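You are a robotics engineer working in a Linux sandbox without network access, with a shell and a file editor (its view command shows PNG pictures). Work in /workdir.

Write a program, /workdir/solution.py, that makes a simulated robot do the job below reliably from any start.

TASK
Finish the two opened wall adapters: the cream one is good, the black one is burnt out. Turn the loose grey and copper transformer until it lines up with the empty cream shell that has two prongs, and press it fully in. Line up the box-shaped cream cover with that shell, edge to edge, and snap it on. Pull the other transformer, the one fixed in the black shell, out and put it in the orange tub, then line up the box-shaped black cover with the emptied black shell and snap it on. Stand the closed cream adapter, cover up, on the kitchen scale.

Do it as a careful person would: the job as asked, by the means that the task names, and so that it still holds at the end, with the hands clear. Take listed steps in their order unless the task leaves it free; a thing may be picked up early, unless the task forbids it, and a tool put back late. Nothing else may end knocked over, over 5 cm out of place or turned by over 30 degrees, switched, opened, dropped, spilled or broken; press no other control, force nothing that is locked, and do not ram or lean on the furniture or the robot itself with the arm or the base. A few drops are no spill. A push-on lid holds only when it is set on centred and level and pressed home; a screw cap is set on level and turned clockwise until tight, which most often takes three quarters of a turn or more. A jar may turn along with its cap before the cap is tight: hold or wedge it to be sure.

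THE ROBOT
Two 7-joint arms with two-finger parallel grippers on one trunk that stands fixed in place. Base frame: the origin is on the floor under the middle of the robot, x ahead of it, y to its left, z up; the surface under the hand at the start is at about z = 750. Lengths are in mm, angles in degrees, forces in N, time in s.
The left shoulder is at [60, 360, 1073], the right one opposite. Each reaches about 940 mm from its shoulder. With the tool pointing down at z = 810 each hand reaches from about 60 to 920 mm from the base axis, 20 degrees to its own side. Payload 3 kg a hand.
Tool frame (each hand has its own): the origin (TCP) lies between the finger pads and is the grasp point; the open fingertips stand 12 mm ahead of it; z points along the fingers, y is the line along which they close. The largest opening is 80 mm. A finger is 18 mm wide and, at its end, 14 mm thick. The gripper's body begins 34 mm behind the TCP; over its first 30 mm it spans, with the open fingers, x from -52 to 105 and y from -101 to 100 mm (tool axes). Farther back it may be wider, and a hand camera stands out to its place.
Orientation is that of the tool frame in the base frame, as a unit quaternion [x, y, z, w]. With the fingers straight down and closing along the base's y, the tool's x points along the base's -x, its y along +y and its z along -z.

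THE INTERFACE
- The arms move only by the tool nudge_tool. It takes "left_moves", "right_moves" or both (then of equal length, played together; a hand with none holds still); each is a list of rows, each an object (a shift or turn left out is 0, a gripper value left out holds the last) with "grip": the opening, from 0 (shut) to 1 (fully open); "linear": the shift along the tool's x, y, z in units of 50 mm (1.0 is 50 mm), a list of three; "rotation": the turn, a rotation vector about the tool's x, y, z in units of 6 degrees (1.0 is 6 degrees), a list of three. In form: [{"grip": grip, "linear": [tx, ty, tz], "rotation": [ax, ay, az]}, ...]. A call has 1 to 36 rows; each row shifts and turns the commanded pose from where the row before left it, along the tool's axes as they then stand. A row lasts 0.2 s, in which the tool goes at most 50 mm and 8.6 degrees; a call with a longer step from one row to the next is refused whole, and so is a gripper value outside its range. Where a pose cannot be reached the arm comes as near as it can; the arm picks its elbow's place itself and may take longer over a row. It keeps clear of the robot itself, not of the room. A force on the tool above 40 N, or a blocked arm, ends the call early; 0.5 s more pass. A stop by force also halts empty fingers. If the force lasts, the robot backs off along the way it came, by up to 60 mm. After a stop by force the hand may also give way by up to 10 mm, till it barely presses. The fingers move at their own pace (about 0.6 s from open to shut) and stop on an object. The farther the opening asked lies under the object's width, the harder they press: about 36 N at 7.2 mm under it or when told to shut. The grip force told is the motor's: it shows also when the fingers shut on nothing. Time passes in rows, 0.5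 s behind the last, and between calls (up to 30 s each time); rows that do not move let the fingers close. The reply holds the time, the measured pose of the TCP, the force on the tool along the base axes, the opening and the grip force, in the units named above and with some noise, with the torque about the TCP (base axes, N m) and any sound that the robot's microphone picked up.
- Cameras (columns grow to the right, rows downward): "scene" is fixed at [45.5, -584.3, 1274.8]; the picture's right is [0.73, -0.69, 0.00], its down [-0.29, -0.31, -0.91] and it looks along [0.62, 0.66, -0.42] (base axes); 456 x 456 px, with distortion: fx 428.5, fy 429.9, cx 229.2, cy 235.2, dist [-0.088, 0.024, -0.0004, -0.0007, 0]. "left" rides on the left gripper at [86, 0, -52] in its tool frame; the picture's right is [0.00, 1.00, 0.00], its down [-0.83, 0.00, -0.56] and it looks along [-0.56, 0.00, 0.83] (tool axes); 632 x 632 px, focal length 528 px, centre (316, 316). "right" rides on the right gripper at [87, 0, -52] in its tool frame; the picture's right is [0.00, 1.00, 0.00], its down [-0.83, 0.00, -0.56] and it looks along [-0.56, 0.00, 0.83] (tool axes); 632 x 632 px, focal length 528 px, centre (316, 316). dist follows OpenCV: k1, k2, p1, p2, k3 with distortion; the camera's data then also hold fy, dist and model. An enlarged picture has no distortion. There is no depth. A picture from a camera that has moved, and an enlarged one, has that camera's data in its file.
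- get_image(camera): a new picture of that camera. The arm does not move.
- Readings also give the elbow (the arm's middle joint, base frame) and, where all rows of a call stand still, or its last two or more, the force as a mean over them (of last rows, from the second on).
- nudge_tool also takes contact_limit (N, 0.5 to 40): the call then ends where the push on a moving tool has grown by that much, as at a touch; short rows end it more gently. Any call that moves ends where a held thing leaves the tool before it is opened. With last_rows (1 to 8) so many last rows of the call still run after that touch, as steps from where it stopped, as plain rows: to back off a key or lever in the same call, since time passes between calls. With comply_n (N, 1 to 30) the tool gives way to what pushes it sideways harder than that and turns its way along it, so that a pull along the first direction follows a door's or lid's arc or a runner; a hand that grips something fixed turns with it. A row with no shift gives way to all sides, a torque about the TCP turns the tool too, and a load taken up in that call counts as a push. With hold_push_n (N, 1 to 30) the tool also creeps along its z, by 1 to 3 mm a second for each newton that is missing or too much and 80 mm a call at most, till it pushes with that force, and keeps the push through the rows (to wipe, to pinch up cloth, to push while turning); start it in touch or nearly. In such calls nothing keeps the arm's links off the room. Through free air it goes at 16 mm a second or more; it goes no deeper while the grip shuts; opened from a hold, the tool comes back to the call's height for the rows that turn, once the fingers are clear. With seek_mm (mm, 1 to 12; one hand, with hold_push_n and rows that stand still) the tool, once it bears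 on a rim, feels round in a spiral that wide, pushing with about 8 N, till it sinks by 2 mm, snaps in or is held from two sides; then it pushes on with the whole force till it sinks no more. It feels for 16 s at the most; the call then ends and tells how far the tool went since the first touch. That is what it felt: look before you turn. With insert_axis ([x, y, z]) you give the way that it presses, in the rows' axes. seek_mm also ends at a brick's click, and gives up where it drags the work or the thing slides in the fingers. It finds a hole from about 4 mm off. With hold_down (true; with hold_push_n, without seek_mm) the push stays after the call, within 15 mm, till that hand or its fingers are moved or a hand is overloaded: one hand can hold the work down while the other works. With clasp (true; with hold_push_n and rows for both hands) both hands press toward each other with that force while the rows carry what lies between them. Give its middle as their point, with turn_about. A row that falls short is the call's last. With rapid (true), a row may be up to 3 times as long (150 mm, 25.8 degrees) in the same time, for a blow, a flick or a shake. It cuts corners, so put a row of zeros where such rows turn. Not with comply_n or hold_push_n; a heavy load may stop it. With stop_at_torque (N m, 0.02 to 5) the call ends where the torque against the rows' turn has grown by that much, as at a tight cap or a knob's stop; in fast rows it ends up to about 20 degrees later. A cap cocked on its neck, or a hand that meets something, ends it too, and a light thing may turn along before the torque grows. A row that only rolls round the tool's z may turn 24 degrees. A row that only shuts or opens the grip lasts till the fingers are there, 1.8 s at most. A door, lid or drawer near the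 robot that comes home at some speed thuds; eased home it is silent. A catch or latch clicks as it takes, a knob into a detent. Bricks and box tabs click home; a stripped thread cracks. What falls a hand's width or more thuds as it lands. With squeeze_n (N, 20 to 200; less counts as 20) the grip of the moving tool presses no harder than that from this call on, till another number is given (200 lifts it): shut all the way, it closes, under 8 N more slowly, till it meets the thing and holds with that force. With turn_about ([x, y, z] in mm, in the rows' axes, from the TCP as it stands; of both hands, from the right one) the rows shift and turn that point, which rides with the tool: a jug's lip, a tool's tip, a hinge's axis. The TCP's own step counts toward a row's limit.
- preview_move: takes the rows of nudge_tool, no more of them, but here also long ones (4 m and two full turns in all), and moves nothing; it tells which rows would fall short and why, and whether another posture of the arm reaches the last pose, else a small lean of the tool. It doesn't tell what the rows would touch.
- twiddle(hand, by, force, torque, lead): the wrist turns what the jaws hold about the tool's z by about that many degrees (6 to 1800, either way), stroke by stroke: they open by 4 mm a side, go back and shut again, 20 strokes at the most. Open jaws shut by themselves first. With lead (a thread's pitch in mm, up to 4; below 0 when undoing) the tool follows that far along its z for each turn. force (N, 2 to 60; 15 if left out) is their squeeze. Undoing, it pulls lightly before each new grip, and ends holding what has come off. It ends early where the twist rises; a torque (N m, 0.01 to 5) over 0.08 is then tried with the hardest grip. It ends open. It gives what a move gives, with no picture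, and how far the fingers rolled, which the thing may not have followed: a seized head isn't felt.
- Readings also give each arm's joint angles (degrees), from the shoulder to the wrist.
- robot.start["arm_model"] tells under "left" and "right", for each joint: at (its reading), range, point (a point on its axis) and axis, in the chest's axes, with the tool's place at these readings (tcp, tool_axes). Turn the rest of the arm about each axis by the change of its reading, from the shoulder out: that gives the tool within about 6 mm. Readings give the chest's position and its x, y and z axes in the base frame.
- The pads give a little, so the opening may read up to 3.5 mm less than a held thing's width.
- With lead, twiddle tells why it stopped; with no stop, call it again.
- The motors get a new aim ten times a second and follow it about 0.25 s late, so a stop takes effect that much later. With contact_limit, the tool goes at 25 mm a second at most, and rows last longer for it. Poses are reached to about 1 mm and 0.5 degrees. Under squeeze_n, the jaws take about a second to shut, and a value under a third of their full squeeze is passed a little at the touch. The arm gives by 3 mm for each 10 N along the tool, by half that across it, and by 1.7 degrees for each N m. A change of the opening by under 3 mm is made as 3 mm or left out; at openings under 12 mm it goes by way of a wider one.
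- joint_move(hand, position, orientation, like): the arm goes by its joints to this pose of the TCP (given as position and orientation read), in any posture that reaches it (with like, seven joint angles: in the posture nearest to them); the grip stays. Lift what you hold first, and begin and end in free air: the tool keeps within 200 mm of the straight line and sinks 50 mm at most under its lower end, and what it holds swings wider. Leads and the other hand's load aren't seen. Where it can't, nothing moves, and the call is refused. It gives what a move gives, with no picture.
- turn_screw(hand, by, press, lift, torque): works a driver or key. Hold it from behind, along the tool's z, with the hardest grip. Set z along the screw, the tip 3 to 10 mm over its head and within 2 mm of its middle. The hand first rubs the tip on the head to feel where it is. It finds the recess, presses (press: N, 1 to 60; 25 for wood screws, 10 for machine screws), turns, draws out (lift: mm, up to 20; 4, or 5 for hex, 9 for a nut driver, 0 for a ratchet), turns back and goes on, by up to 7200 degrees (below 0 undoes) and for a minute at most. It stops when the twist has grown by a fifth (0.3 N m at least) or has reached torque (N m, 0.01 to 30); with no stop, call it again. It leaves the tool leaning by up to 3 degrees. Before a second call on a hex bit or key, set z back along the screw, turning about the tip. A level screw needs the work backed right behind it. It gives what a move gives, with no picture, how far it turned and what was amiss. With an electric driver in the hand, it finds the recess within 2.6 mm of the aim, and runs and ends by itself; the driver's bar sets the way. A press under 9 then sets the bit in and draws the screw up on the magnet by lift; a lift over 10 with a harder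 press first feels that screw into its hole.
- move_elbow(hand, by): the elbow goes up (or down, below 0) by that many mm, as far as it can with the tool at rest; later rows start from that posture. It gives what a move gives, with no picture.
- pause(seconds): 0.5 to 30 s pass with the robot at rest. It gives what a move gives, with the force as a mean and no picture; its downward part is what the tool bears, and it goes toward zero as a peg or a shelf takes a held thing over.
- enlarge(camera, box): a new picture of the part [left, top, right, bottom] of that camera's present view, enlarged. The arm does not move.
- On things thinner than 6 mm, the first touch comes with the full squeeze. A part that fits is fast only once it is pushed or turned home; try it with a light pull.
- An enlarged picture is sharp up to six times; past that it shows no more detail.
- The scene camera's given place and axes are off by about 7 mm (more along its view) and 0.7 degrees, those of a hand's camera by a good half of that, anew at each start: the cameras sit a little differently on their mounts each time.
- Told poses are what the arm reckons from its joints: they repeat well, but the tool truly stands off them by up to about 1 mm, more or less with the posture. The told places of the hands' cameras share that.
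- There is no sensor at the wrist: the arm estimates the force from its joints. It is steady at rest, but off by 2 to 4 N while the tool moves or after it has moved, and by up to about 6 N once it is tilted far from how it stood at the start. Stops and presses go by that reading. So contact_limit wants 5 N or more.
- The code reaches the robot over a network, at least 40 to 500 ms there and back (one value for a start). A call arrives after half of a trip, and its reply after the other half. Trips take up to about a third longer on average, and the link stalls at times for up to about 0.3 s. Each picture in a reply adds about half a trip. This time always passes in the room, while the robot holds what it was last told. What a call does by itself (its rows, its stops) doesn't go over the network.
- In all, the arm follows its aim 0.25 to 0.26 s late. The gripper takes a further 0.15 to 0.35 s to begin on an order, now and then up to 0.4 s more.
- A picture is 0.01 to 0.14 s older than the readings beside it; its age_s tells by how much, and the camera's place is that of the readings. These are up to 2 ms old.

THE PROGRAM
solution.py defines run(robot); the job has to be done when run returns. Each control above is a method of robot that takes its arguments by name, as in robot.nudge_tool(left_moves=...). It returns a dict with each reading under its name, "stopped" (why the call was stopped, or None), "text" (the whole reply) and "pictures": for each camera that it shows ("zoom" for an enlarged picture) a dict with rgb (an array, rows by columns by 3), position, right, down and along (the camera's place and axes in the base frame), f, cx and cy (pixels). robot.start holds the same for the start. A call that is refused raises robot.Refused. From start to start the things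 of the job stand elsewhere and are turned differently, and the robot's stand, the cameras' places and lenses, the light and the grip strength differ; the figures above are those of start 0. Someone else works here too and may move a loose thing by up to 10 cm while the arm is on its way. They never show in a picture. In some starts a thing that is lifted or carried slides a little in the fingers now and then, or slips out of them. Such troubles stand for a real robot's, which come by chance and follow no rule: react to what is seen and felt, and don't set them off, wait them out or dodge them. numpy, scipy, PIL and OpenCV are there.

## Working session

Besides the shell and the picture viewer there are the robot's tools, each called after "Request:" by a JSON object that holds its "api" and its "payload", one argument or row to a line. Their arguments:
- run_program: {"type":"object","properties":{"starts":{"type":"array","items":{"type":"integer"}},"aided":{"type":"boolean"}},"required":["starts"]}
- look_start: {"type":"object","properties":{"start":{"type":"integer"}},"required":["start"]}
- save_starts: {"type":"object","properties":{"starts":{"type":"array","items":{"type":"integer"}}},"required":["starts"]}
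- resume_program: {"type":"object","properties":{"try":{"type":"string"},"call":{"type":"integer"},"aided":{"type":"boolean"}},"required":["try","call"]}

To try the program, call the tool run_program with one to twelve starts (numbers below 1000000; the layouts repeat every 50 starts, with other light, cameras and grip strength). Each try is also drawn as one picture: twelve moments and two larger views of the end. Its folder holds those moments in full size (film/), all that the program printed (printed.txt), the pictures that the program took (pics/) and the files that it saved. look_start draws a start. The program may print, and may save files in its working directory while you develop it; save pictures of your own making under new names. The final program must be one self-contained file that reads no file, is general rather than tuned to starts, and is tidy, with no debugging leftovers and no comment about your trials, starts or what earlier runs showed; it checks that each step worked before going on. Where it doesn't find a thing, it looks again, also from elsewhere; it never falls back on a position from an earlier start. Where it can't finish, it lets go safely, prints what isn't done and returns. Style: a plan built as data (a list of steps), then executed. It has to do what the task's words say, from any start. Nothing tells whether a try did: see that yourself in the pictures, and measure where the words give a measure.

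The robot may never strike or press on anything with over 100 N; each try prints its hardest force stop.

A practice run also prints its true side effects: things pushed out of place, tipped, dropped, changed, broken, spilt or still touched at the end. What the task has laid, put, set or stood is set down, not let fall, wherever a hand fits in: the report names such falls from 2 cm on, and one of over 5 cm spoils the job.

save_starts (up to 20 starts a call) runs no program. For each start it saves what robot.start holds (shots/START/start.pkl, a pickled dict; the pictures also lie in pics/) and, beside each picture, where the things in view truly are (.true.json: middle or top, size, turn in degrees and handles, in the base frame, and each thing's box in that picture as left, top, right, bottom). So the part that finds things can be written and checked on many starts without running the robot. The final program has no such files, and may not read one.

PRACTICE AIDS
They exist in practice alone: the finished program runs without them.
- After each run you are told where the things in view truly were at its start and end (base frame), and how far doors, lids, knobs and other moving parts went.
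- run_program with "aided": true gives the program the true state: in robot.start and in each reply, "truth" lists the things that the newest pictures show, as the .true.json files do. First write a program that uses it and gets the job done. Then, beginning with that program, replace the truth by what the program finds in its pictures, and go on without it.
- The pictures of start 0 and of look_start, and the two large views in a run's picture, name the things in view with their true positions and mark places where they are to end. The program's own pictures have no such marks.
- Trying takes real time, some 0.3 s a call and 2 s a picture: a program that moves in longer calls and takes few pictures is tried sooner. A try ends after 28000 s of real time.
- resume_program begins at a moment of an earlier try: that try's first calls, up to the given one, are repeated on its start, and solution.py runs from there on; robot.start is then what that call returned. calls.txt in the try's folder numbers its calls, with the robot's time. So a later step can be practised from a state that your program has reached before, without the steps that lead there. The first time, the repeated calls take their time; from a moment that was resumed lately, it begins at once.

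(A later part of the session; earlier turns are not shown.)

```bash
cd /workdir; ls; wc -l src/*; cat build.sh
```

```text
__pycache__
ba.pkl
ba.py
build.sh
devlib.py
e1.py
e2.py
ed.py
faults.py
geo.py
lay.py
lg.sh
mode.txt
mont.py
mv.sh
my
p1.py
p2.py
p3.py
p4.py
pics
probe_head.py
runs
sh.py
shots
solution.py
src
src_grip
src_v1
src_v2
src_v3
src_v4
start0
t1.py
t10.py
t11.py
t12.py
t13.py
t14.py
t15.py
t16.py
t17.py
t18.py
t19.py
t2.py
t20.py
t21.py
t22.py
t23.py
t24.py
t25.py
t26.py
t27.py
t28.py
t29.py
t3.py
t30.py
t31.py
t32.py
t33.py
t34.py
t35.py
t36.py
t37.py
t38.py
t39.py
t4.py
t5.py
t6.py
t7.py
t8.py
t9.py
vis.py
vt.py
   91 src/a_geometry.py
  216 src/b_shapes.py
  390 src/c_vision.py
  148 src/d_arms.py
  211 src/e_bench.py
  454 src/f_worker.py
  281 src/g_job.py
   86 src/z_dev.py
 1877 total
#!/bin/sh
cd /workdir
if [ "$1" = final ]; then cat src/[a-y]_*.py > solution.py; else cat src/[a-z]_*.py > solution.py; fi
python -c "import solution" && wc -l solution.py
```

```bash
cd /workdir; cat src/a_geometry.py src/b_shapes.py
```

```text
"""Finish two opened wall adapters with a two-armed robot.

The job is the list PLAN at the end of this file. Things are found by fitting solid models to
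the hand cameras' pictures, and every grasp and every set-down begins with a fresh look.
Lengths are in mm, angles in degrees, forces in N. Poses are 4 x 4 matrices in the base frame.
"""
import functools
import itertools
from collections import Counter
from dataclasses import dataclass, field

import cv2
import numpy as np
from scipy.optimize import least_squares, linear_sum_assignment
from scipy.spatial import ConvexHull
from scipy.spatial.transform import Rotation

TABLE = 750.0


class Trouble(Exception):
    """An action did not work out; it may be tried again."""


# ---------------------------------------------------------------------------------------- poses

def shift(x=0.0, y=0.0, z=0.0):
    pose = np.eye(4)
    pose[:3, 3] = x, y, z
    return pose


def turn(x=0.0, y=0.0, z=0.0):
    """The pose of a rotation vector."""
    pose = np.eye(4)
    pose[:3, :3] = cv2.Rodrigues(np.radians([x, y, z]).astype(float))[0]
    return pose


def twist(values):
    return shift(*values[:3]) @ turn(*values[3:])


def about(point, motion):
    """A motion in the base's axes, centred on a point."""
    return shift(*point) @ motion @ shift(*np.negative(point))


def invert(pose):
    return np.linalg.inv(pose)


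def transform(pose, points):
    return points @ pose[:3, :3].T + pose[:3, 3]


def rotation_vector(pose):
    return Rotation.from_matrix(pose[:3, :3]).as_rotvec(degrees=True)


def heading(pose):
    """The turn about the vertical, read from the pose's y axis."""
    return np.degrees(np.arctan2(-pose[0, 1], pose[1, 1]))


def lean(pose):
    return np.degrees(np.arccos(np.clip(pose[2, 2], -1, 1)))


def apart(a, b):
    """The distance and the angle between two poses."""
    return np.linalg.norm(a[:3, 3] - b[:3, 3]), np.linalg.norm(rotation_vector(invert(a) @ b))


def within(a, b, distance, angle):
    d, t = apart(a, b)
    return d <= distance and t <= angle


def levelling(up):
    """The shortest turn that makes a roughly upward direction vertical."""
    axis = np.cross(up, (0, 0, 1))
    sine = np.linalg.norm(axis) + 1e-12
    return turn(*axis / sine * np.degrees(np.arctan2(sine, up[2])))


def pointing_down(yaw=0.0, tilt=0.0):
    """Fingers down. At yaw 0 the camera is on the robot's side; a positive tilt raises it."""
    return turn(z=yaw) @ turn(y=180 + tilt)


# --------------------------------------------------------------------------------------- shapes

MAT = (56, 47, 40)
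CREAM = (205, 175, 138)
ORANGE = (135, 62, 42)
BLACK = (35, 32, 29)


class Solid:
    """A convex piece of one colour, perhaps with another one cut out of it as a cavity.

    The edges of traced pieces are looked for in pictures.
    """

    def __init__(self, corners, colour, traced=True, cavity=None):
        self.corners = np.array(corners, float)
        self.colour = np.array(colour, float)
        self.traced, self.cavity = traced, cavity
        self.hull = ConvexHull(self.corners)
        self.planes = np.unique(self.hull.equations.round(5), axis=0)

    def moved(self, pose, traced):
        cavity = self.cavity and self.cavity.moved(pose, traced)
        return Solid(transform(pose, self.corners), self.colour, self.traced and traced, cavity)

    def crossing(self, start, rays):
        """How far along each ray the piece begins and ends, and its normals there."""
        normals = self.planes[:, :3]
        slope = rays @ normals.T + 1e-12
        reach = -(normals @ start + self.planes[:, 3]) / slope
        entries, exits = np.where(slope < 0, reach, -np.inf), np.where(slope > 0, reach, np.inf)
        return entries.max(1), exits.min(1), normals[entries.argmax(1)], normals[exits.argmin(1)]

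    def surface(self, start, rays):
        """How far along each ray the surface lies (infinite at a miss), its normal and its colour."""
        entry, end, normal, _ = self.crossing(start, rays)
        colour = np.tile(self.colour, (len(rays), 1))
        if self.cavity:
            mouth, wall, _, outward = self.cavity.crossing(start, rays)
            inside = (mouth <= entry) & (entry < wall)
            entry[inside], normal[inside], colour[inside] = wall[inside], -outward[inside], self.cavity.colour
        return np.where((entry > 0) & (entry < end), entry, np.inf), normal, colour

    def edge_pieces(self, length):
        """Short pieces of the edges: middle, half length as a vector, the two faces' normals."""
        normals = self.hull.equations[:, :3]
        for face, (vertices, neighbours) in enumerate(zip(self.hull.simplices, self.hull.neighbors)):
            for k, other in enumerate(neighbours):
                a, b = self.corners[np.delete(vertices, k)]
                size = np.linalg.norm(b - a)
                if other > face and size > 1.3 and normals[face] @ normals[other] < 0.9999:
                    count = int(np.ceil(size / length))
                    for i in range(count):
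                        yield (a + (b - a) * (i + 0.5) / count, (b - a) / count / 2,
                               normals[face], normals[other])


class Shape:
    """A thing's model. Its origin is the middle of its underside; it is gripped along its x.

    It looks much the same after a half turn about the point (0, pivot). A shiny one mirrors the room.
    """

    def __init__(self, solids, piece=5.0, pivot=0.0, shiny=False):
        self.solids, self.pivot, self.shiny = solids, pivot, shiny
        self.corners = np.vstack([s.corners for s in solids])
        self.low, self.high = self.corners.min(0), self.corners.max(0)
        self.middle = np.array([0, 0, self.high[2] / 2])
        traced = [s for solid in solids for s in (solid, solid.cavity) if s and s.traced]
        self.edges = np.array([edge for solid in traced for edge in solid.edge_pieces(piece)])

    def joined(self, other, pose, traced=True):
        """This shape with another one fixed to it at a pose in this one's frame."""
        return Shape(self.solids + [solid.moved(pose, traced) for solid in other.solids], pivot=other.pivot)

    def rests(self):
        """Its poses at the origin when it lies on each of its sides; first upright, then on its two ends."""
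        rests = []
        for side in (turn(), turn(x=90), turn(x=-90), turn(y=90), turn(y=-90), turn(x=180)):
            centred = side @ shift(*-self.middle)
            planes = ConvexHull(transform(centred, self.corners)).equations
            floor = planes[(planes[:, 3] / np.minimum(planes[:, 2], -1e-6)).argmin()]
            rests.append(shift(z=-floor[3]) @ levelling(-floor[:3]) @ centred)
        return rests

    def side_down(self, pose):
        """The index of the rest that is nearest to a pose."""
        return int(np.argmax([rest[2, :3] @ pose[2, :3] for rest in self.rests]))


def box(x, y, z, colour, **options):
    return Solid(list(itertools.product(x, y, z)), colour, **options)


def rounded(levels, colour, centre=(0, 0), **options):
    """A piece with rounded corners; each level is (z, half width, half length, corner radius)."""
    arc = np.radians([0, 30, 60, 90])
    return Solid([(centre[0] + sx * (hx - r + r * np.cos(a)), centre[1] + sy * (hy - r + r * np.sin(a)), z)
                  for z, hx, hy, r in levels for a in arc for sx in (-1, 1) for sy in (-1, 1)],
                 colour, **options)


def patch(hx, hy, r, z, colour, **options):
    """A mark on a level face."""
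    return rounded([(z - 0.2, hx, hy, r), (z, hx, hy, r)], colour, **options)


def wire(a, b, z, colour):
    return Solid([(x + dx, y + dy, h) for x, y in (a, b) for dx in (-0.6, 0.6) for dy in (-0.6, 0.6)
                  for h in (z, z + 1.2)], colour, traced=False)


def transformer_shape():
    flange, red = (200, 170, 132), (135, 48, 35)
    return Shape([
        box((-10.6, 10.6), (-23.1, 23.1), (0, 37.9), (90, 77, 66)),
        box((-22.1, 22.1), (-16.2, 16.2), (31.8, 33), flange),
        box((-22, 22), (-16, 16), (5, 6.2), (130, 105, 80), traced=False),
        box((-21.7, 21.7), (-15.7, 15.7), (4.9, 5), flange),
        rounded([(z, 20.5, 14.5, 6) for z in (6.2, 31.8)], (205, 115, 62), traced=False),
        box((-18.8, 18.8), (23.3, 24.8), (5, 29.8), (145, 104, 54)),
        box((-15.8, -1.9), (24.8, 26), (13.5, 20.5), (70, 55, 38), traced=False),
        Solid([(8.5 + 4.6 * np.cos(a), y, 19.5 + 4.6 * np.sin(a)) for a in np.arange(8) * np.pi / 4
               for y in (24.8, 33.3)], (42, 52, 82), traced=False),
        wire((-18, 11.5), (-13, 4.5), 33, red), wire((-13, 0), (-18, -11.5), 33, red),
        wire((18, 11.5), (13, 0), 33, (165, 120, 40)), wire((13, -4.5), (18, -11.5), 33, (50, 52, 72))])


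def shell_shape(colour, inside, rim_shows):
    prongs = [box((-47, -30), (y - 0.8, y + 0.8), (8, 14.2), (128, 112, 95)) for y in (5.65, 18.35)]
    cavity = rounded([(z, 28.5, 38.5, 3.5) for z in (3, 21.6)], inside, traced=rim_shows)
    return Shape([
        rounded([(0, 29, 39, 3.3), (2.3, 31, 41, 5.3), (21.5, 31, 41, 5.3)], colour, cavity=cavity),
        box((-3.5, 3.5), (40, 47), (8, 15), colour, traced=False), *prongs])


def cover_shape(colour, label, ink, pivot):
    lines = [box((-17.8, 17.8), (y - h, y + h), (30, 30.1), ink)
             for y, h in ((-4.37, 1.95), (-13.16, 1.55), (-22, 1.7))]
    cavity = rounded([(-0.1, 28.8, 38.8, 3.5), (27.5, 27, 37, 3.5)], 0.8 * np.array(colour), traced=False)
    return Shape([
        rounded([(0, 31, 41, 5.7), (26, 29.3, 39.4, 5.7), (29, 27.9, 38, 4.7), (30, 26, 36, 2.7)], colour, cavity=cavity),
        box((-22.1, 22.1), (-29.2, 1), (29.9, 30.05), label), *lines], pivot=pivot)


def tub_shape():
    cavity = rounded([(4, 74, 91, 8), (65.1, 80, 97.2, 10)], ORANGE, traced=False)
    return Shape([rounded([(0, 77, 94, 10), (61, 82.5, 100, 12)], (105, 48, 32), traced=False, cavity=cavity),
                  rounded([(z, 86, 103.3, 16) for z in (61, 65)], (150, 75, 50), cavity=cavity)], piece=14)


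TRANSFORMER = transformer_shape()
CREAM_SHELL = shell_shape(CREAM, (150, 128, 100), rim_shows=False)
BLACK_SHELL = shell_shape(BLACK, (34, 30, 27), rim_shows=True)
CREAM_COVER = cover_shape(CREAM, (195, 168, 132), (150, 126, 98), pivot=0.0)
BLACK_COVER = cover_shape(BLACK, (50, 45, 41), (97, 86, 74), pivot=-13.2)
TUB = tub_shape()
SCALE = Shape([rounded([(0, 83, 108, 18), (16, 85, 110, 20), (18, 83.5, 108.5, 19)], (205, 188, 175)),
               patch(29, 13, 0.5, 18.05, (150, 145, 115), centre=(0, -86)),
               patch(9, 9, 8.9, 18.05, (80, 70, 64), centre=(55, -86))], piece=14, shiny=True)

TRANSFORMER_SEAT = shift(z=3)   # in a shell's frame
COVER_SEAT = shift(z=22)
TUB_FLOOR = 4.0
SCALE_PAN = shift(0, 18, 18)
SCALE_DISPLAY = shift(0, -86, 18)

OPEN_CREAM_ADAPTER = CREAM_SHELL.joined(TRANSFORMER, TRANSFORMER_SEAT, traced=False)
OPEN_BLACK_ADAPTER = BLACK_SHELL.joined(TRANSFORMER, TRANSFORMER_SEAT)
CREAM_ADAPTER = CREAM_SHELL.joined(CREAM_COVER, COVER_SEAT)
BLACK_ADAPTER = BLACK_SHELL.joined(BLACK_COVER, COVER_SEAT)


def gripper_boxes(opening):
    """The gripper as boxes in the tool frame, (x range, y range, z range) each; fingers first."""
    gap = opening / 2
    finger = [((-9, 9), (gap, gap + 14), (-6, 12)), ((-10, 10), (gap + 2, gap + 24), (-23, -5)),
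              ((-10, 10), (gap + 10, gap + 28), (-35, -21))]
    fingers = [(x, (s * y[0], s * y[1]), z) for s in (-1, 1) for x, y, z in finger]
    return fingers + [((-19, 19), (-101, 101), (-60, -34)), ((-27, 27), (-101, 101), (-92, -60)),
                      ((-31, 31), (-90, 90), (-108, -92)), ((-44, 44), (-44, 44), (-250, -108)),
                      ((-52, -30), (-16, 16), (-85, -45)), ((30, 85), (-6, 6), (-92, -66)),
                      ((76, 108), (-13, 13), (-80, -48))]


def box_frame(ranges):
    """Points along the edges of a box."""
    lines = [np.linspace(a, b, int(abs(b - a) / 7) + 2) for a, b in ranges]
    return np.vstack([list(itertools.product(*[lines[k] if k == along else ranges[k] for k in range(3)]))
                      for along in range(3)])


@functools.cache
def gripper_frame(opening):
    return np.vstack([box_frame(ranges) for ranges in gripper_boxes(opening)])


def cast(origin, rays, placed):
    """Follow rays into placed shapes: the depth, colour and index of what each ray meets."""
    depth = np.full(len(rays), np.inf)
    colour = np.tile(np.array(MAT, float), (len(rays), 1))
    owner = np.full(len(rays), -1)
    for index, (shape, pose) in enumerate(placed):
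        start, local = transform(invert(pose), origin), rays @ pose[:3, :3]
        to_middle = (shape.low + shape.high) / 2 - start
        miss = np.linalg.norm(np.cross(local, to_middle), axis=1) / np.linalg.norm(local, axis=1)
        near = np.flatnonzero(miss < np.linalg.norm(shape.high - shape.low) / 2)
        for solid in shape.solids if len(near) else ():
            reach, normal, tint = solid.surface(start, local[near])
            hit = reach < depth[near]
            depth[near[hit]], owner[near[hit]] = reach[hit], index
            colour[near[hit]] = tint[hit] * (0.58 + 0.42 * normal[hit] @ pose[2, :3])[:, None]
    return depth, colour, owner
```

```bash
cd /workdir; cat src/c_vision.py
```

```text
# --------------------------------------------------------------------------------------- vision

# A freedom of a pose is a shift and a turn in the base's axes.
ALL_FREEDOMS = np.eye(6)
ON_TABLE = ALL_FREEDOMS[[0, 1, 5]]
LEVEL = ALL_FREEDOMS[[0, 1, 2, 5]]
TUMBLES = [turn(x, y) for x in (0, -18, 18) for y in (0, -18, 18)]
HUE = 2.5


def told_camera(picture):
    pose = np.eye(4)
    pose[:3] = np.column_stack([picture[key] for key in ("right", "down", "along", "position")])
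    return pose


class View:
    """One picture of a hand camera."""

    def __init__(self, picture, tool, opening, mount):
        self.rgb = np.asarray(picture["rgb"], np.float32)
        self.focal = picture["f"]
        self.centre = np.array([picture["cx"], picture["cy"]]) - 0.5
        self.told, self.tool, self.opening = told_camera(picture), tool, opening
        self.remount(mount)

    def remount(self, mount):
        """Apply the correction of the camera's told place, and mark what the fingers hide."""
        self.camera = self.told @ mount
        self.origin = self.camera[:3, 3]
        self.open_view = np.ones(self.rgb.shape[:2], np.float32)
        for ranges in gripper_boxes(self.opening)[:6]:
            corners = transform(self.tool, np.array(list(itertools.product(*ranges)), float))
            cv2.fillConvexPoly(self.open_view, cv2.convexHull(self.project(corners).astype(np.int32)), 0)

    def project(self, points, camera=None):
        camera = self.camera if camera is None else camera
        local = (points - camera[:3, 3]) @ camera[:3, :3]
        return self.centre + self.focal * local[..., :2] / np.maximum(local[..., 2:], 1.0)

    def rays(self, pixels):
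        """Rays scaled so that a distance along them is the depth in the picture."""
        return np.column_stack([(pixels - self.centre) / self.focal, np.ones(len(pixels))]) @ self.camera[:3, :3].T

    def depth(self, points):
        return (points - self.origin) @ self.camera[:3, 2]

    def sample(self, pixels, image=None):
        image = self.rgb if image is None else image
        grid = np.clip(pixels, -9, 9999).astype(np.float32).reshape(pixels.shape[0], -1, 2)
        values = cv2.remap(image, grid, None, cv2.INTER_LINEAR)
        return values.reshape(pixels.shape[:-1] + image.shape[2:])

    def sees(self, pixels):
        return self.sample(pixels, self.open_view) > 0.99

    def draw(self, pixels, shape, pose, others):
        """What some pixels should show of a placed shape and its surroundings.

        Gives their depth and colour, which of them lie on the shape, and which show a background that
        cannot be foretold: a shiny thing, or the room beyond the table.
        """
        rays = self.rays(pixels.reshape(-1, 2))
        depth, colour, owner = cast(self.origin, rays, [(shape, pose), *others])
        shiny = [index for index, (other, _) in enumerate(others, 1) if other.shiny]
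        unknown = np.isin(owner, shiny) | ((owner < 0) & (rays[:, 2] > -0.25))
        colour[unknown] = MAT
        return [part.reshape(pixels.shape[:-1] + part.shape[1:]) for part in (depth, colour, owner == 0, unknown)]

    def plan_view(self, xs, ys, z, cell, others):
        """The level plane at height z seen from above (rows along y), and where nothing hides it."""
        unhidden = cv2.erode(self.open_view, np.ones((21, 21)))
        for shape, pose in others:
            corners = transform(pose, shape.corners)
            if self.depth(corners).min() > 20:
                outline = cv2.convexHull(self.project(corners).astype(np.int32))
                cv2.fillConvexPoly(unhidden, outline, 0)
                cv2.polylines(unhidden, [outline], True, 0, 15)
        pixels = self.project(np.stack([*np.meshgrid(xs, ys), np.full((len(ys), len(xs)), z)], -1))
        blur = 0.4 * cell * self.focal / max(self.origin[2] - z, 80)
        return self.sample(pixels, cv2.GaussianBlur(self.rgb, (0, 0), blur)), self.sample(pixels, unhidden) > 0.99

    def covered(self, z, cell):
        """Grid lines over the part of the plane at height z that the picture shows well."""
        rays = self.rays(np.array(list(itertools.product(np.linspace(0, self.rgb.shape[0], 5), repeat=2))))
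        drop = self.origin[2] - z
        spots = self.origin[:2] + rays[:, :2] * (drop / np.maximum(-rays[:, 2:], 0.45))
        return [np.arange(a, b, cell) for a, b in zip(spots.min(0), spots.max(0))]


def stepped(pose, freedoms, values):
    return about(pose[:3, 3], twist(values @ freedoms)) @ pose


class Outline:
    """The edges that a placed shape should show, and the picture's contrast across each of them."""

    def __init__(self, view, shape, pose, others, reach):
        self.view, self.pose = view, pose
        middle, half, first, second = shape.edges.transpose(1, 0, 2)
        toward = transform(invert(pose), view.origin) - middle
        faces = np.stack([(first * toward).sum(1) > 0, (second * toward).sum(1) > 0])
        keep = (faces[0] != faces[1]) | (faces[0] & ((first * second).sum(1) < 0.3))
        middle, half = middle[keep], half[keep]
        points = transform(pose, middle)
        pixels = view.project(points)
        along = view.project(transform(pose, middle + half)) - pixels
        length = np.linalg.norm(along, axis=1) + 1e-6
        across = along[:, ::-1] * [1, -1] / length[:, None]
        probes = np.stack([pixels + 0.7 * across, pixels - 0.7 * across])
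        depth, colour, own, unknown = view.draw(probes, shape, pose, others)
        step = colour[0] - colour[1]
        contrast = np.linalg.norm(step, axis=1) / np.linalg.norm(colour.mean(0), axis=1)
        keep = ((depth.min(0) > view.depth(points) - 4) & own.any(0) & (contrast > 0.25)
                & (length > 1) & view.sees(pixels + along) & view.sees(pixels - along))
        self.points, self.pixels, self.across = middle[keep], pixels[keep], across[keep]
        self.length = 2 * np.linalg.norm(half[keep], axis=1)
        if keep.sum() < 8:
            raise Trouble("too little of the thing is in view")
        self.scale = view.focal / np.median(view.depth(points[keep]))
        span = int(max(reach * self.scale, 3)) + 3
        self.offsets = np.arange(-span, span + 1)
        grid = (self.pixels[:, None, None] + self.offsets[:, None, None] * self.across[:, None, None]
                + np.linspace(-0.8, 0.8, 7)[:, None] * along[keep][:, None, None])
        unit = np.abs(step[keep]) / np.abs(step[keep]).sum(1, keepdims=True)
        profile = np.einsum("nsc,nc->ns", view.sample(grid).mean(2), unit).astype(np.float32)
        slope = np.gradient(cv2.GaussianBlur(profile, (7, 1), 0.9), axis=1)
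        slope *= np.sign(np.where(unknown.any(0)[keep, None], slope, step[keep].sum(1, keepdims=True)))
        level = profile[:, span - 3:span + 4].mean(1, keepdims=True) + 10
        self.response = slope / level / (0.25 * contrast[keep][:, None])

    def misfit(self, pose, camera=None):
        """How far across its edge each point moves, in pixels, with another pose or camera."""
        return ((self.view.project(transform(pose, self.points), camera) - self.pixels) * self.across).sum(1)

    def best_on_grid(self, freedoms, ranges):
        """The pose, out of a grid along three freedoms, whose edges meet the most contrast."""
        moves = np.array([self.misfit(stepped(self.pose, freedoms, step)) for step in np.eye(3)])
        grid = np.array(list(itertools.product(*[np.linspace(-r, r, 15) for r in ranges])))
        width = 2 * int(0.5 * self.scale * ranges[0] / 7) + 1
        support = cv2.dilate(np.tanh(2 * self.response).astype(np.float32), np.ones((1, width)))
        columns = np.clip(np.rint(grid @ moves).astype(int) - self.offsets[0], 0, len(self.offsets) - 1)
        total = support[np.arange(len(self.points)), columns] @ self.length / self.length.sum()
        total -= 0.02 * ((grid / ranges) ** 2).sum(1)
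        return stepped(self.pose, freedoms, grid[total.argmax()])

    def peaks(self):
        """Where across each edge the picture has its step, and how far to trust that."""
        inner = self.response[:, 3:-3]
        column = (inner * (1 - 0.3 * (self.offsets[3:-3] / self.offsets[-4]) ** 2)).argmax(1) + 3
        a, b, c = (self.response[np.arange(len(column)), column + k] for k in (-1, 0, 1))
        is_peak = (b >= a) & (b >= c) & (b > 0.1)
        offset = self.offsets[column] + np.where(is_peak, 0.5 * (a - c) / np.minimum(a - 2 * b + c, -1e-6), 0)
        return offset, is_peak * np.tanh(2 * b) * self.length / self.length.max()

    def refined(self, freedoms):
        """The best fitting pose, and the share of the edges that it finds in the picture."""
        offset, trust = self.peaks()
        moves = np.array([self.misfit(stepped(self.pose, freedoms, 0.1 * s)) * 10 for s in np.eye(len(freedoms))]).T
        step = np.zeros(len(freedoms))
        for softness in (3.0, 2.0, 1.2, 0.8, 0.8):
            weight = trust / (1 + ((moves @ step - offset) / softness) ** 2)
            step = np.linalg.solve(moves.T @ (weight[:, None] * moves) + 0.5 * np.eye(len(step)),
                                   moves.T @ (weight * offset))
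        found = (np.abs(moves @ step - offset) < max(1.0, 0.5 * self.scale)) & (trust > 0)
        return stepped(self.pose, freedoms, step), self.length @ found / self.length.sum()


def fit(view, shape, pose, others, coarse=ON_TABLE, fine=ON_TABLE, ranges=(6.0, 6.0, 7.0)):
    """Draw a roughly known pose onto the picture's edges; gives it and the share of edges found."""
    size = np.abs(shape.corners[:, :2]).max()
    outline = Outline(view, shape, pose, others, ranges[0] + size * np.radians(ranges[2]))
    pose = outline.best_on_grid(coarse, np.array(ranges))
    for reach in (1.6, 1.0, 0.8):
        pose, share = Outline(view, shape, pose, others, reach).refined(fine)
    return pose, share


def tones(rgb):
    """Colours on a logarithmic scale, with their hue brought out."""
    logs = np.log(np.asarray(rgb, np.float32) + 12)
    grey = logs.mean(-1, keepdims=True)
    return grey + HUE * (logs - grey)


def likeness(view, shape, pose, others, absent=False):
    """How well the picture's colours follow the placed shape's (up to 1), and the share in view.

    If the shape is absent, they are compared with what lies behind it.
    """
    hull = cv2.convexHull(view.project(transform(pose, shape.corners)).astype(np.float32))
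    pitch = max(np.sqrt(cv2.contourArea(hull) / 3000), 1.0)
    low, high = hull[:, 0].min(0) - 6 * pitch, hull[:, 0].max(0) + 6 * pitch
    pixels = np.stack(np.meshgrid(*[np.arange(a, b, pitch) for a, b in zip(low, high)]), -1)
    _, drawn, own, unknown = view.draw(pixels, shape, pose, others)
    seen = view.sees(pixels)
    near = (cv2.dilate(own.astype(np.uint8), np.ones((9, 9))) > 0) & seen
    near &= cv2.dilate(unknown.astype(np.uint8), np.ones((3, 3))) == 0
    if (own & near).sum() < 100:
        return 0.0, 0.0
    if absent:
        drawn[own] = cast(view.origin, view.rays(pixels[own]), others)[1]
    shown = view.sample(pixels, cv2.GaussianBlur(view.rgb, (0, 0), 0.4 * pitch))
    a, b = (tones(cv2.GaussianBlur(image.astype(np.float32), (0, 0), 0.7))[near] for image in (drawn, shown))
    a, b = a - a.mean(0), b - b.mean(0)
    gain = np.sqrt((b * b).sum() / ((a * a).sum() + 1e-9))
    match = (a * b).sum() / np.sqrt((a * a).sum() * (b * b).sum() + 1e-9)
    return match * min(1.0, 1.8 * gain, 2.2 / gain), (own & seen).sum() * pitch ** 2 / cv2.contourArea(hull)


def patterns(shape, pose, cell, ground=MAT):
    """A placed shape seen from above, at every tenth degree of turn: the turn, its tones and its silhouette."""
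    axis, above = np.arange(-48.5, 49) * cell / 2, np.array([0, 0, 5000.0])
    spots = np.stack([*np.meshgrid(axis, axis), np.full((98, 98), pose[2, 3])], -1)
    _, colour, owner = cast(above, spots.reshape(-1, 3) - above, [(shape, pose)])
    colour[owner < 0] = ground
    drawn = np.column_stack([colour, owner == 0]).reshape(98, 98, 4).astype(np.float32)
    drawn = cv2.GaussianBlur(cv2.resize(drawn, (49, 49), interpolation=cv2.INTER_AREA), (0, 0), 0.6)
    for yaw in range(0, 360, 10):
        turned = cv2.warpAffine(drawn, cv2.getRotationMatrix2D((24, 24), -yaw, 1), (49, 49),
                                borderMode=cv2.BORDER_REPLICATE)
        yield yaw, tones(turned[..., :3]), turned[..., 3]


def spread(shown, weights):
    """How much an image varies under a window around each pixel."""
    window = weights / weights.sum()
    variance = cv2.filter2D((shown * shown).sum(2), -1, window) - (cv2.filter2D(shown, -1, window) ** 2).sum(2)
    return np.sqrt((variance + 0.02) * weights.sum())


def correlation(shown, pattern, weights):
    """How an image varies along with a pattern under a window around each pixel."""
    pattern = pattern - np.average(pattern.reshape(-1, 3), 0, weights.ravel()).astype(np.float32)
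    pattern = pattern * weights[..., None] / np.sqrt(((pattern ** 2).sum(2) * weights).sum())
    return cv2.matchTemplate(cv2.copyMakeBorder(shown, 24, 24, 24, 24, cv2.BORDER_REFLECT_101), pattern, cv2.TM_CCORR)


def summits(scores, count):
    """The best places in a stack of score maps that lie apart from each other: score, layer, row and column."""
    best, layer = np.max(scores, 0), np.argmax(scores, 0)
    for _ in range(count):
        row, column = np.unravel_index(best.argmax(), best.shape)
        if best[row, column] < 0.25:
            return
        yield best[row, column], layer[row, column], row, column
        cv2.circle(best, (int(column), int(row)), 14, 0, -1)


def candidates(view, shape, resting, others, ground):
    """Poses at which a resting shape, shifted and turned on a ground of some colour, resembles the picture."""
    corners = transform(resting, shape.corners)
    top = corners[:, 2].max() - 3
    cell = (np.linalg.norm(corners[:, :2], axis=1).max() + 3) / 24
    xs, ys = view.covered(top, cell)
    shown, seen = view.plan_view(xs, ys, top, cell, others)
    if seen.sum() < 400:
        return []
    shown = tones(np.where(seen[..., None], shown, np.percentile(shown[seen], 35, axis=0)))
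    disc = (np.hypot(*np.mgrid[-24:25, -24:25]) <= 24).astype(np.float32)
    scores = np.array([correlation(shown, pattern, disc) for _, pattern, _ in patterns(shape, resting, cell, ground)])
    return [(score, shift(xs[column], ys[row]) @ turn(z=10 * layer) @ resting)
            for score, layer, row, column in summits(scores * seen / spread(shown, disc), 3)]


def leaning_candidates(view, shape, near):
    """Poses near a point at which a shape resembles the picture, at any lean and on any background."""
    cell, height = (np.linalg.norm(shape.corners - shape.middle, axis=1).max() + 3) / 24, TABLE + 35
    xs, ys = (np.arange(middle - 110, middle + 110, cell) for middle in near)
    shown, seen = view.plan_view(xs, ys, height, cell, [])
    if seen.mean() < 0.3:
        return []
    shown, leads = tones(shown), []
    for up in set(itertools.product((-1, 0, 1), repeat=3)) - {(0, 0, 0)}:
        leaning = (turn(x=180) if up == (0, 0, -1) else levelling(up)) @ shift(*-shape.middle)
        scores = [correlation(shown, pattern, own) * seen / spread(shown, own)
                  for _, pattern, own in patterns(shape, leaning, cell)]
        for score, layer, row, column in summits(scores, 2):
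            spot = np.array([xs[column], ys[row], height])
            leads.append((score, shift(*spot) @ levelling(view.origin - spot).T @ turn(z=10 * layer) @ leaning))
    return [pose for _, pose in sorted(leads, key=lambda lead: -lead[0])[:16]]


@dataclass
class Match:
    """A shape's fitted pose, how well it explains the picture (up to 1), its share in view, and its likeness."""
    view: View
    pose: np.ndarray
    score: float = 0.0
    visible: float = 0.0
    alike: float = 0.0

    def worth(self):
        return self.score * min(1.0, 0.3 + 0.8 * self.visible)


def examine(view, shape, pose, others, **options):
    try:
        pose, share = fit(view, shape, pose, others, **options)
    except Trouble:
        return Match(view, pose)
    alike, visible = likeness(view, shape, pose, others)
    return Match(view, pose, 0.5 * (alike + share), visible, alike)


def examine_both_ways(view, shape, pose, others, doubt=0.0, **options):
    """The better match of a pose and of its half turn; the half turn has to win by the doubt."""
    first = examine(view, shape, pose, others, **options)
    second = examine(view, shape, first.pose @ shift(y=2 * shape.pivot) @ turn(z=180), others, **options)
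    return second if second.score > first.score + doubt else first


def examine_around(view, shape, pose, others, reach, **options):
    """The best match that lies within some distance of a pose."""
    return max((examine(view, shape, shift(x, y) @ pose, others, ranges=(0.36 * reach, 0.36 * reach, 10), **options)
                for x, y in itertools.product(np.array([-1, 0, 1]) * reach * 2 / 3, repeat=2)), key=Match.worth)


def explore(shape, match, others):
    """Improve a doubtful match by fitting it afresh after leaning it to each side."""
    for _ in range(3):
        start = match
        middle = transform(start.pose, shape.middle)
        for tumble in TUMBLES:
            if match.score > 0.85:
                return match
            found = examine(match.view, shape, about(middle, tumble) @ start.pose, others,
                            fine=ALL_FREEDOMS, ranges=(6.0, 6.0, 10.0))
            if found.score > match.score + 0.025:
                match = found
        if match is start:
            break
    return match


def right_way_up(shape, match, others):
    """A match or the same shape rolled over: where the edges fit both, the colours decide."""
    rolled = examine(match.view, shape, match.pose @ about(shape.middle, turn(y=180)), others, fine=ALL_FREEDOMS)
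    return rolled if rolled.score > match.score - 0.1 and rolled.alike > match.alike + 0.015 else match


def search(views, shape, resting, others, masked=True, ground=MAT):
    """The likeliest matches of a resting shape anywhere in some pictures, the best one first.

    The height of each match is fitted too. Masked, the other things' places are left out.
    """
    leads = [(worth, view, pose) for view in views
             for worth, pose in candidates(view, shape, resting, others if masked else [], ground)]
    leads.sort(key=lambda lead: -lead[0])
    matches = []
    for _, view, pose in leads[:3 + len(views)]:
        match = examine_both_ways(view, shape, pose, others, fine=LEVEL)
        ray = match.pose[:3, 3] - view.origin
        if 0.45 < match.worth() < 0.8:
            match = max(match, *(examine(view, shape, shift(*share * ray) @ match.pose, others, fine=LEVEL)
                                 for share in (-0.025, 0.025)), key=Match.worth)
        if masked:
            match.pose = shift(*ray * (resting[2, 3] - match.pose[2, 3]) / ray[2]) @ match.pose
        matches.append(match)
    return sorted(matches, key=Match.worth, reverse=True)


def busyness(view, pose, xs, ys):
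    """How much dark fine detail a picture shows on a grid in a pose's plane."""
    grid = np.stack([*np.meshgrid(xs, ys), np.zeros((len(ys), len(xs)))], -1)
    shown = np.log(view.sample(view.project(transform(pose, grid))).mean(2) + 15)
    return cv2.morphologyEx(cv2.GaussianBlur(shown, (0, 0), 0.8), cv2.MORPH_BLACKHAT, np.ones((9, 9))).mean()


def calibrated(views, shape, pose, others):
    """The camera's mount and the thing's pose that best suit several views, and the misfit in pixels."""
    matches = [examine(view, shape, examine_around(view, shape, pose, others, 22, fine=LEVEL).pose, others,
                       fine=ALL_FREEDOMS, ranges=(2, 2, 1)) for view in views]
    outlines = [Outline(match.view, shape, match.pose, others, 1.0) for match in matches if match.score > 0.64]
    if len(outlines) < 4:
        raise Trouble("too few pictures are clear enough to check the camera")
    offsets, trust = (np.concatenate(part) for part in zip(*[outline.peaks() for outline in outlines]))

    def misfits(values):
        mount, moved = twist(values[:6]), stepped(pose, ON_TABLE, values[6:])
        return np.concatenate([outline.misfit(moved, outline.view.told @ mount) for outline in outlines]) - offsets

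    def residuals(values):
        return np.concatenate([np.sqrt(trust) * misfits(values), values[:6] / [4, 4, 4, 0.5, 0.5, 0.5]])

    values = least_squares(residuals, np.zeros(9), loss="soft_l1").x
    values = least_squares(residuals, values, loss="cauchy", f_scale=0.8).x
    return twist(values[:6]), stepped(pose, ON_TABLE, values[6:]), np.median(np.abs(misfits(values))[trust > 0])
```

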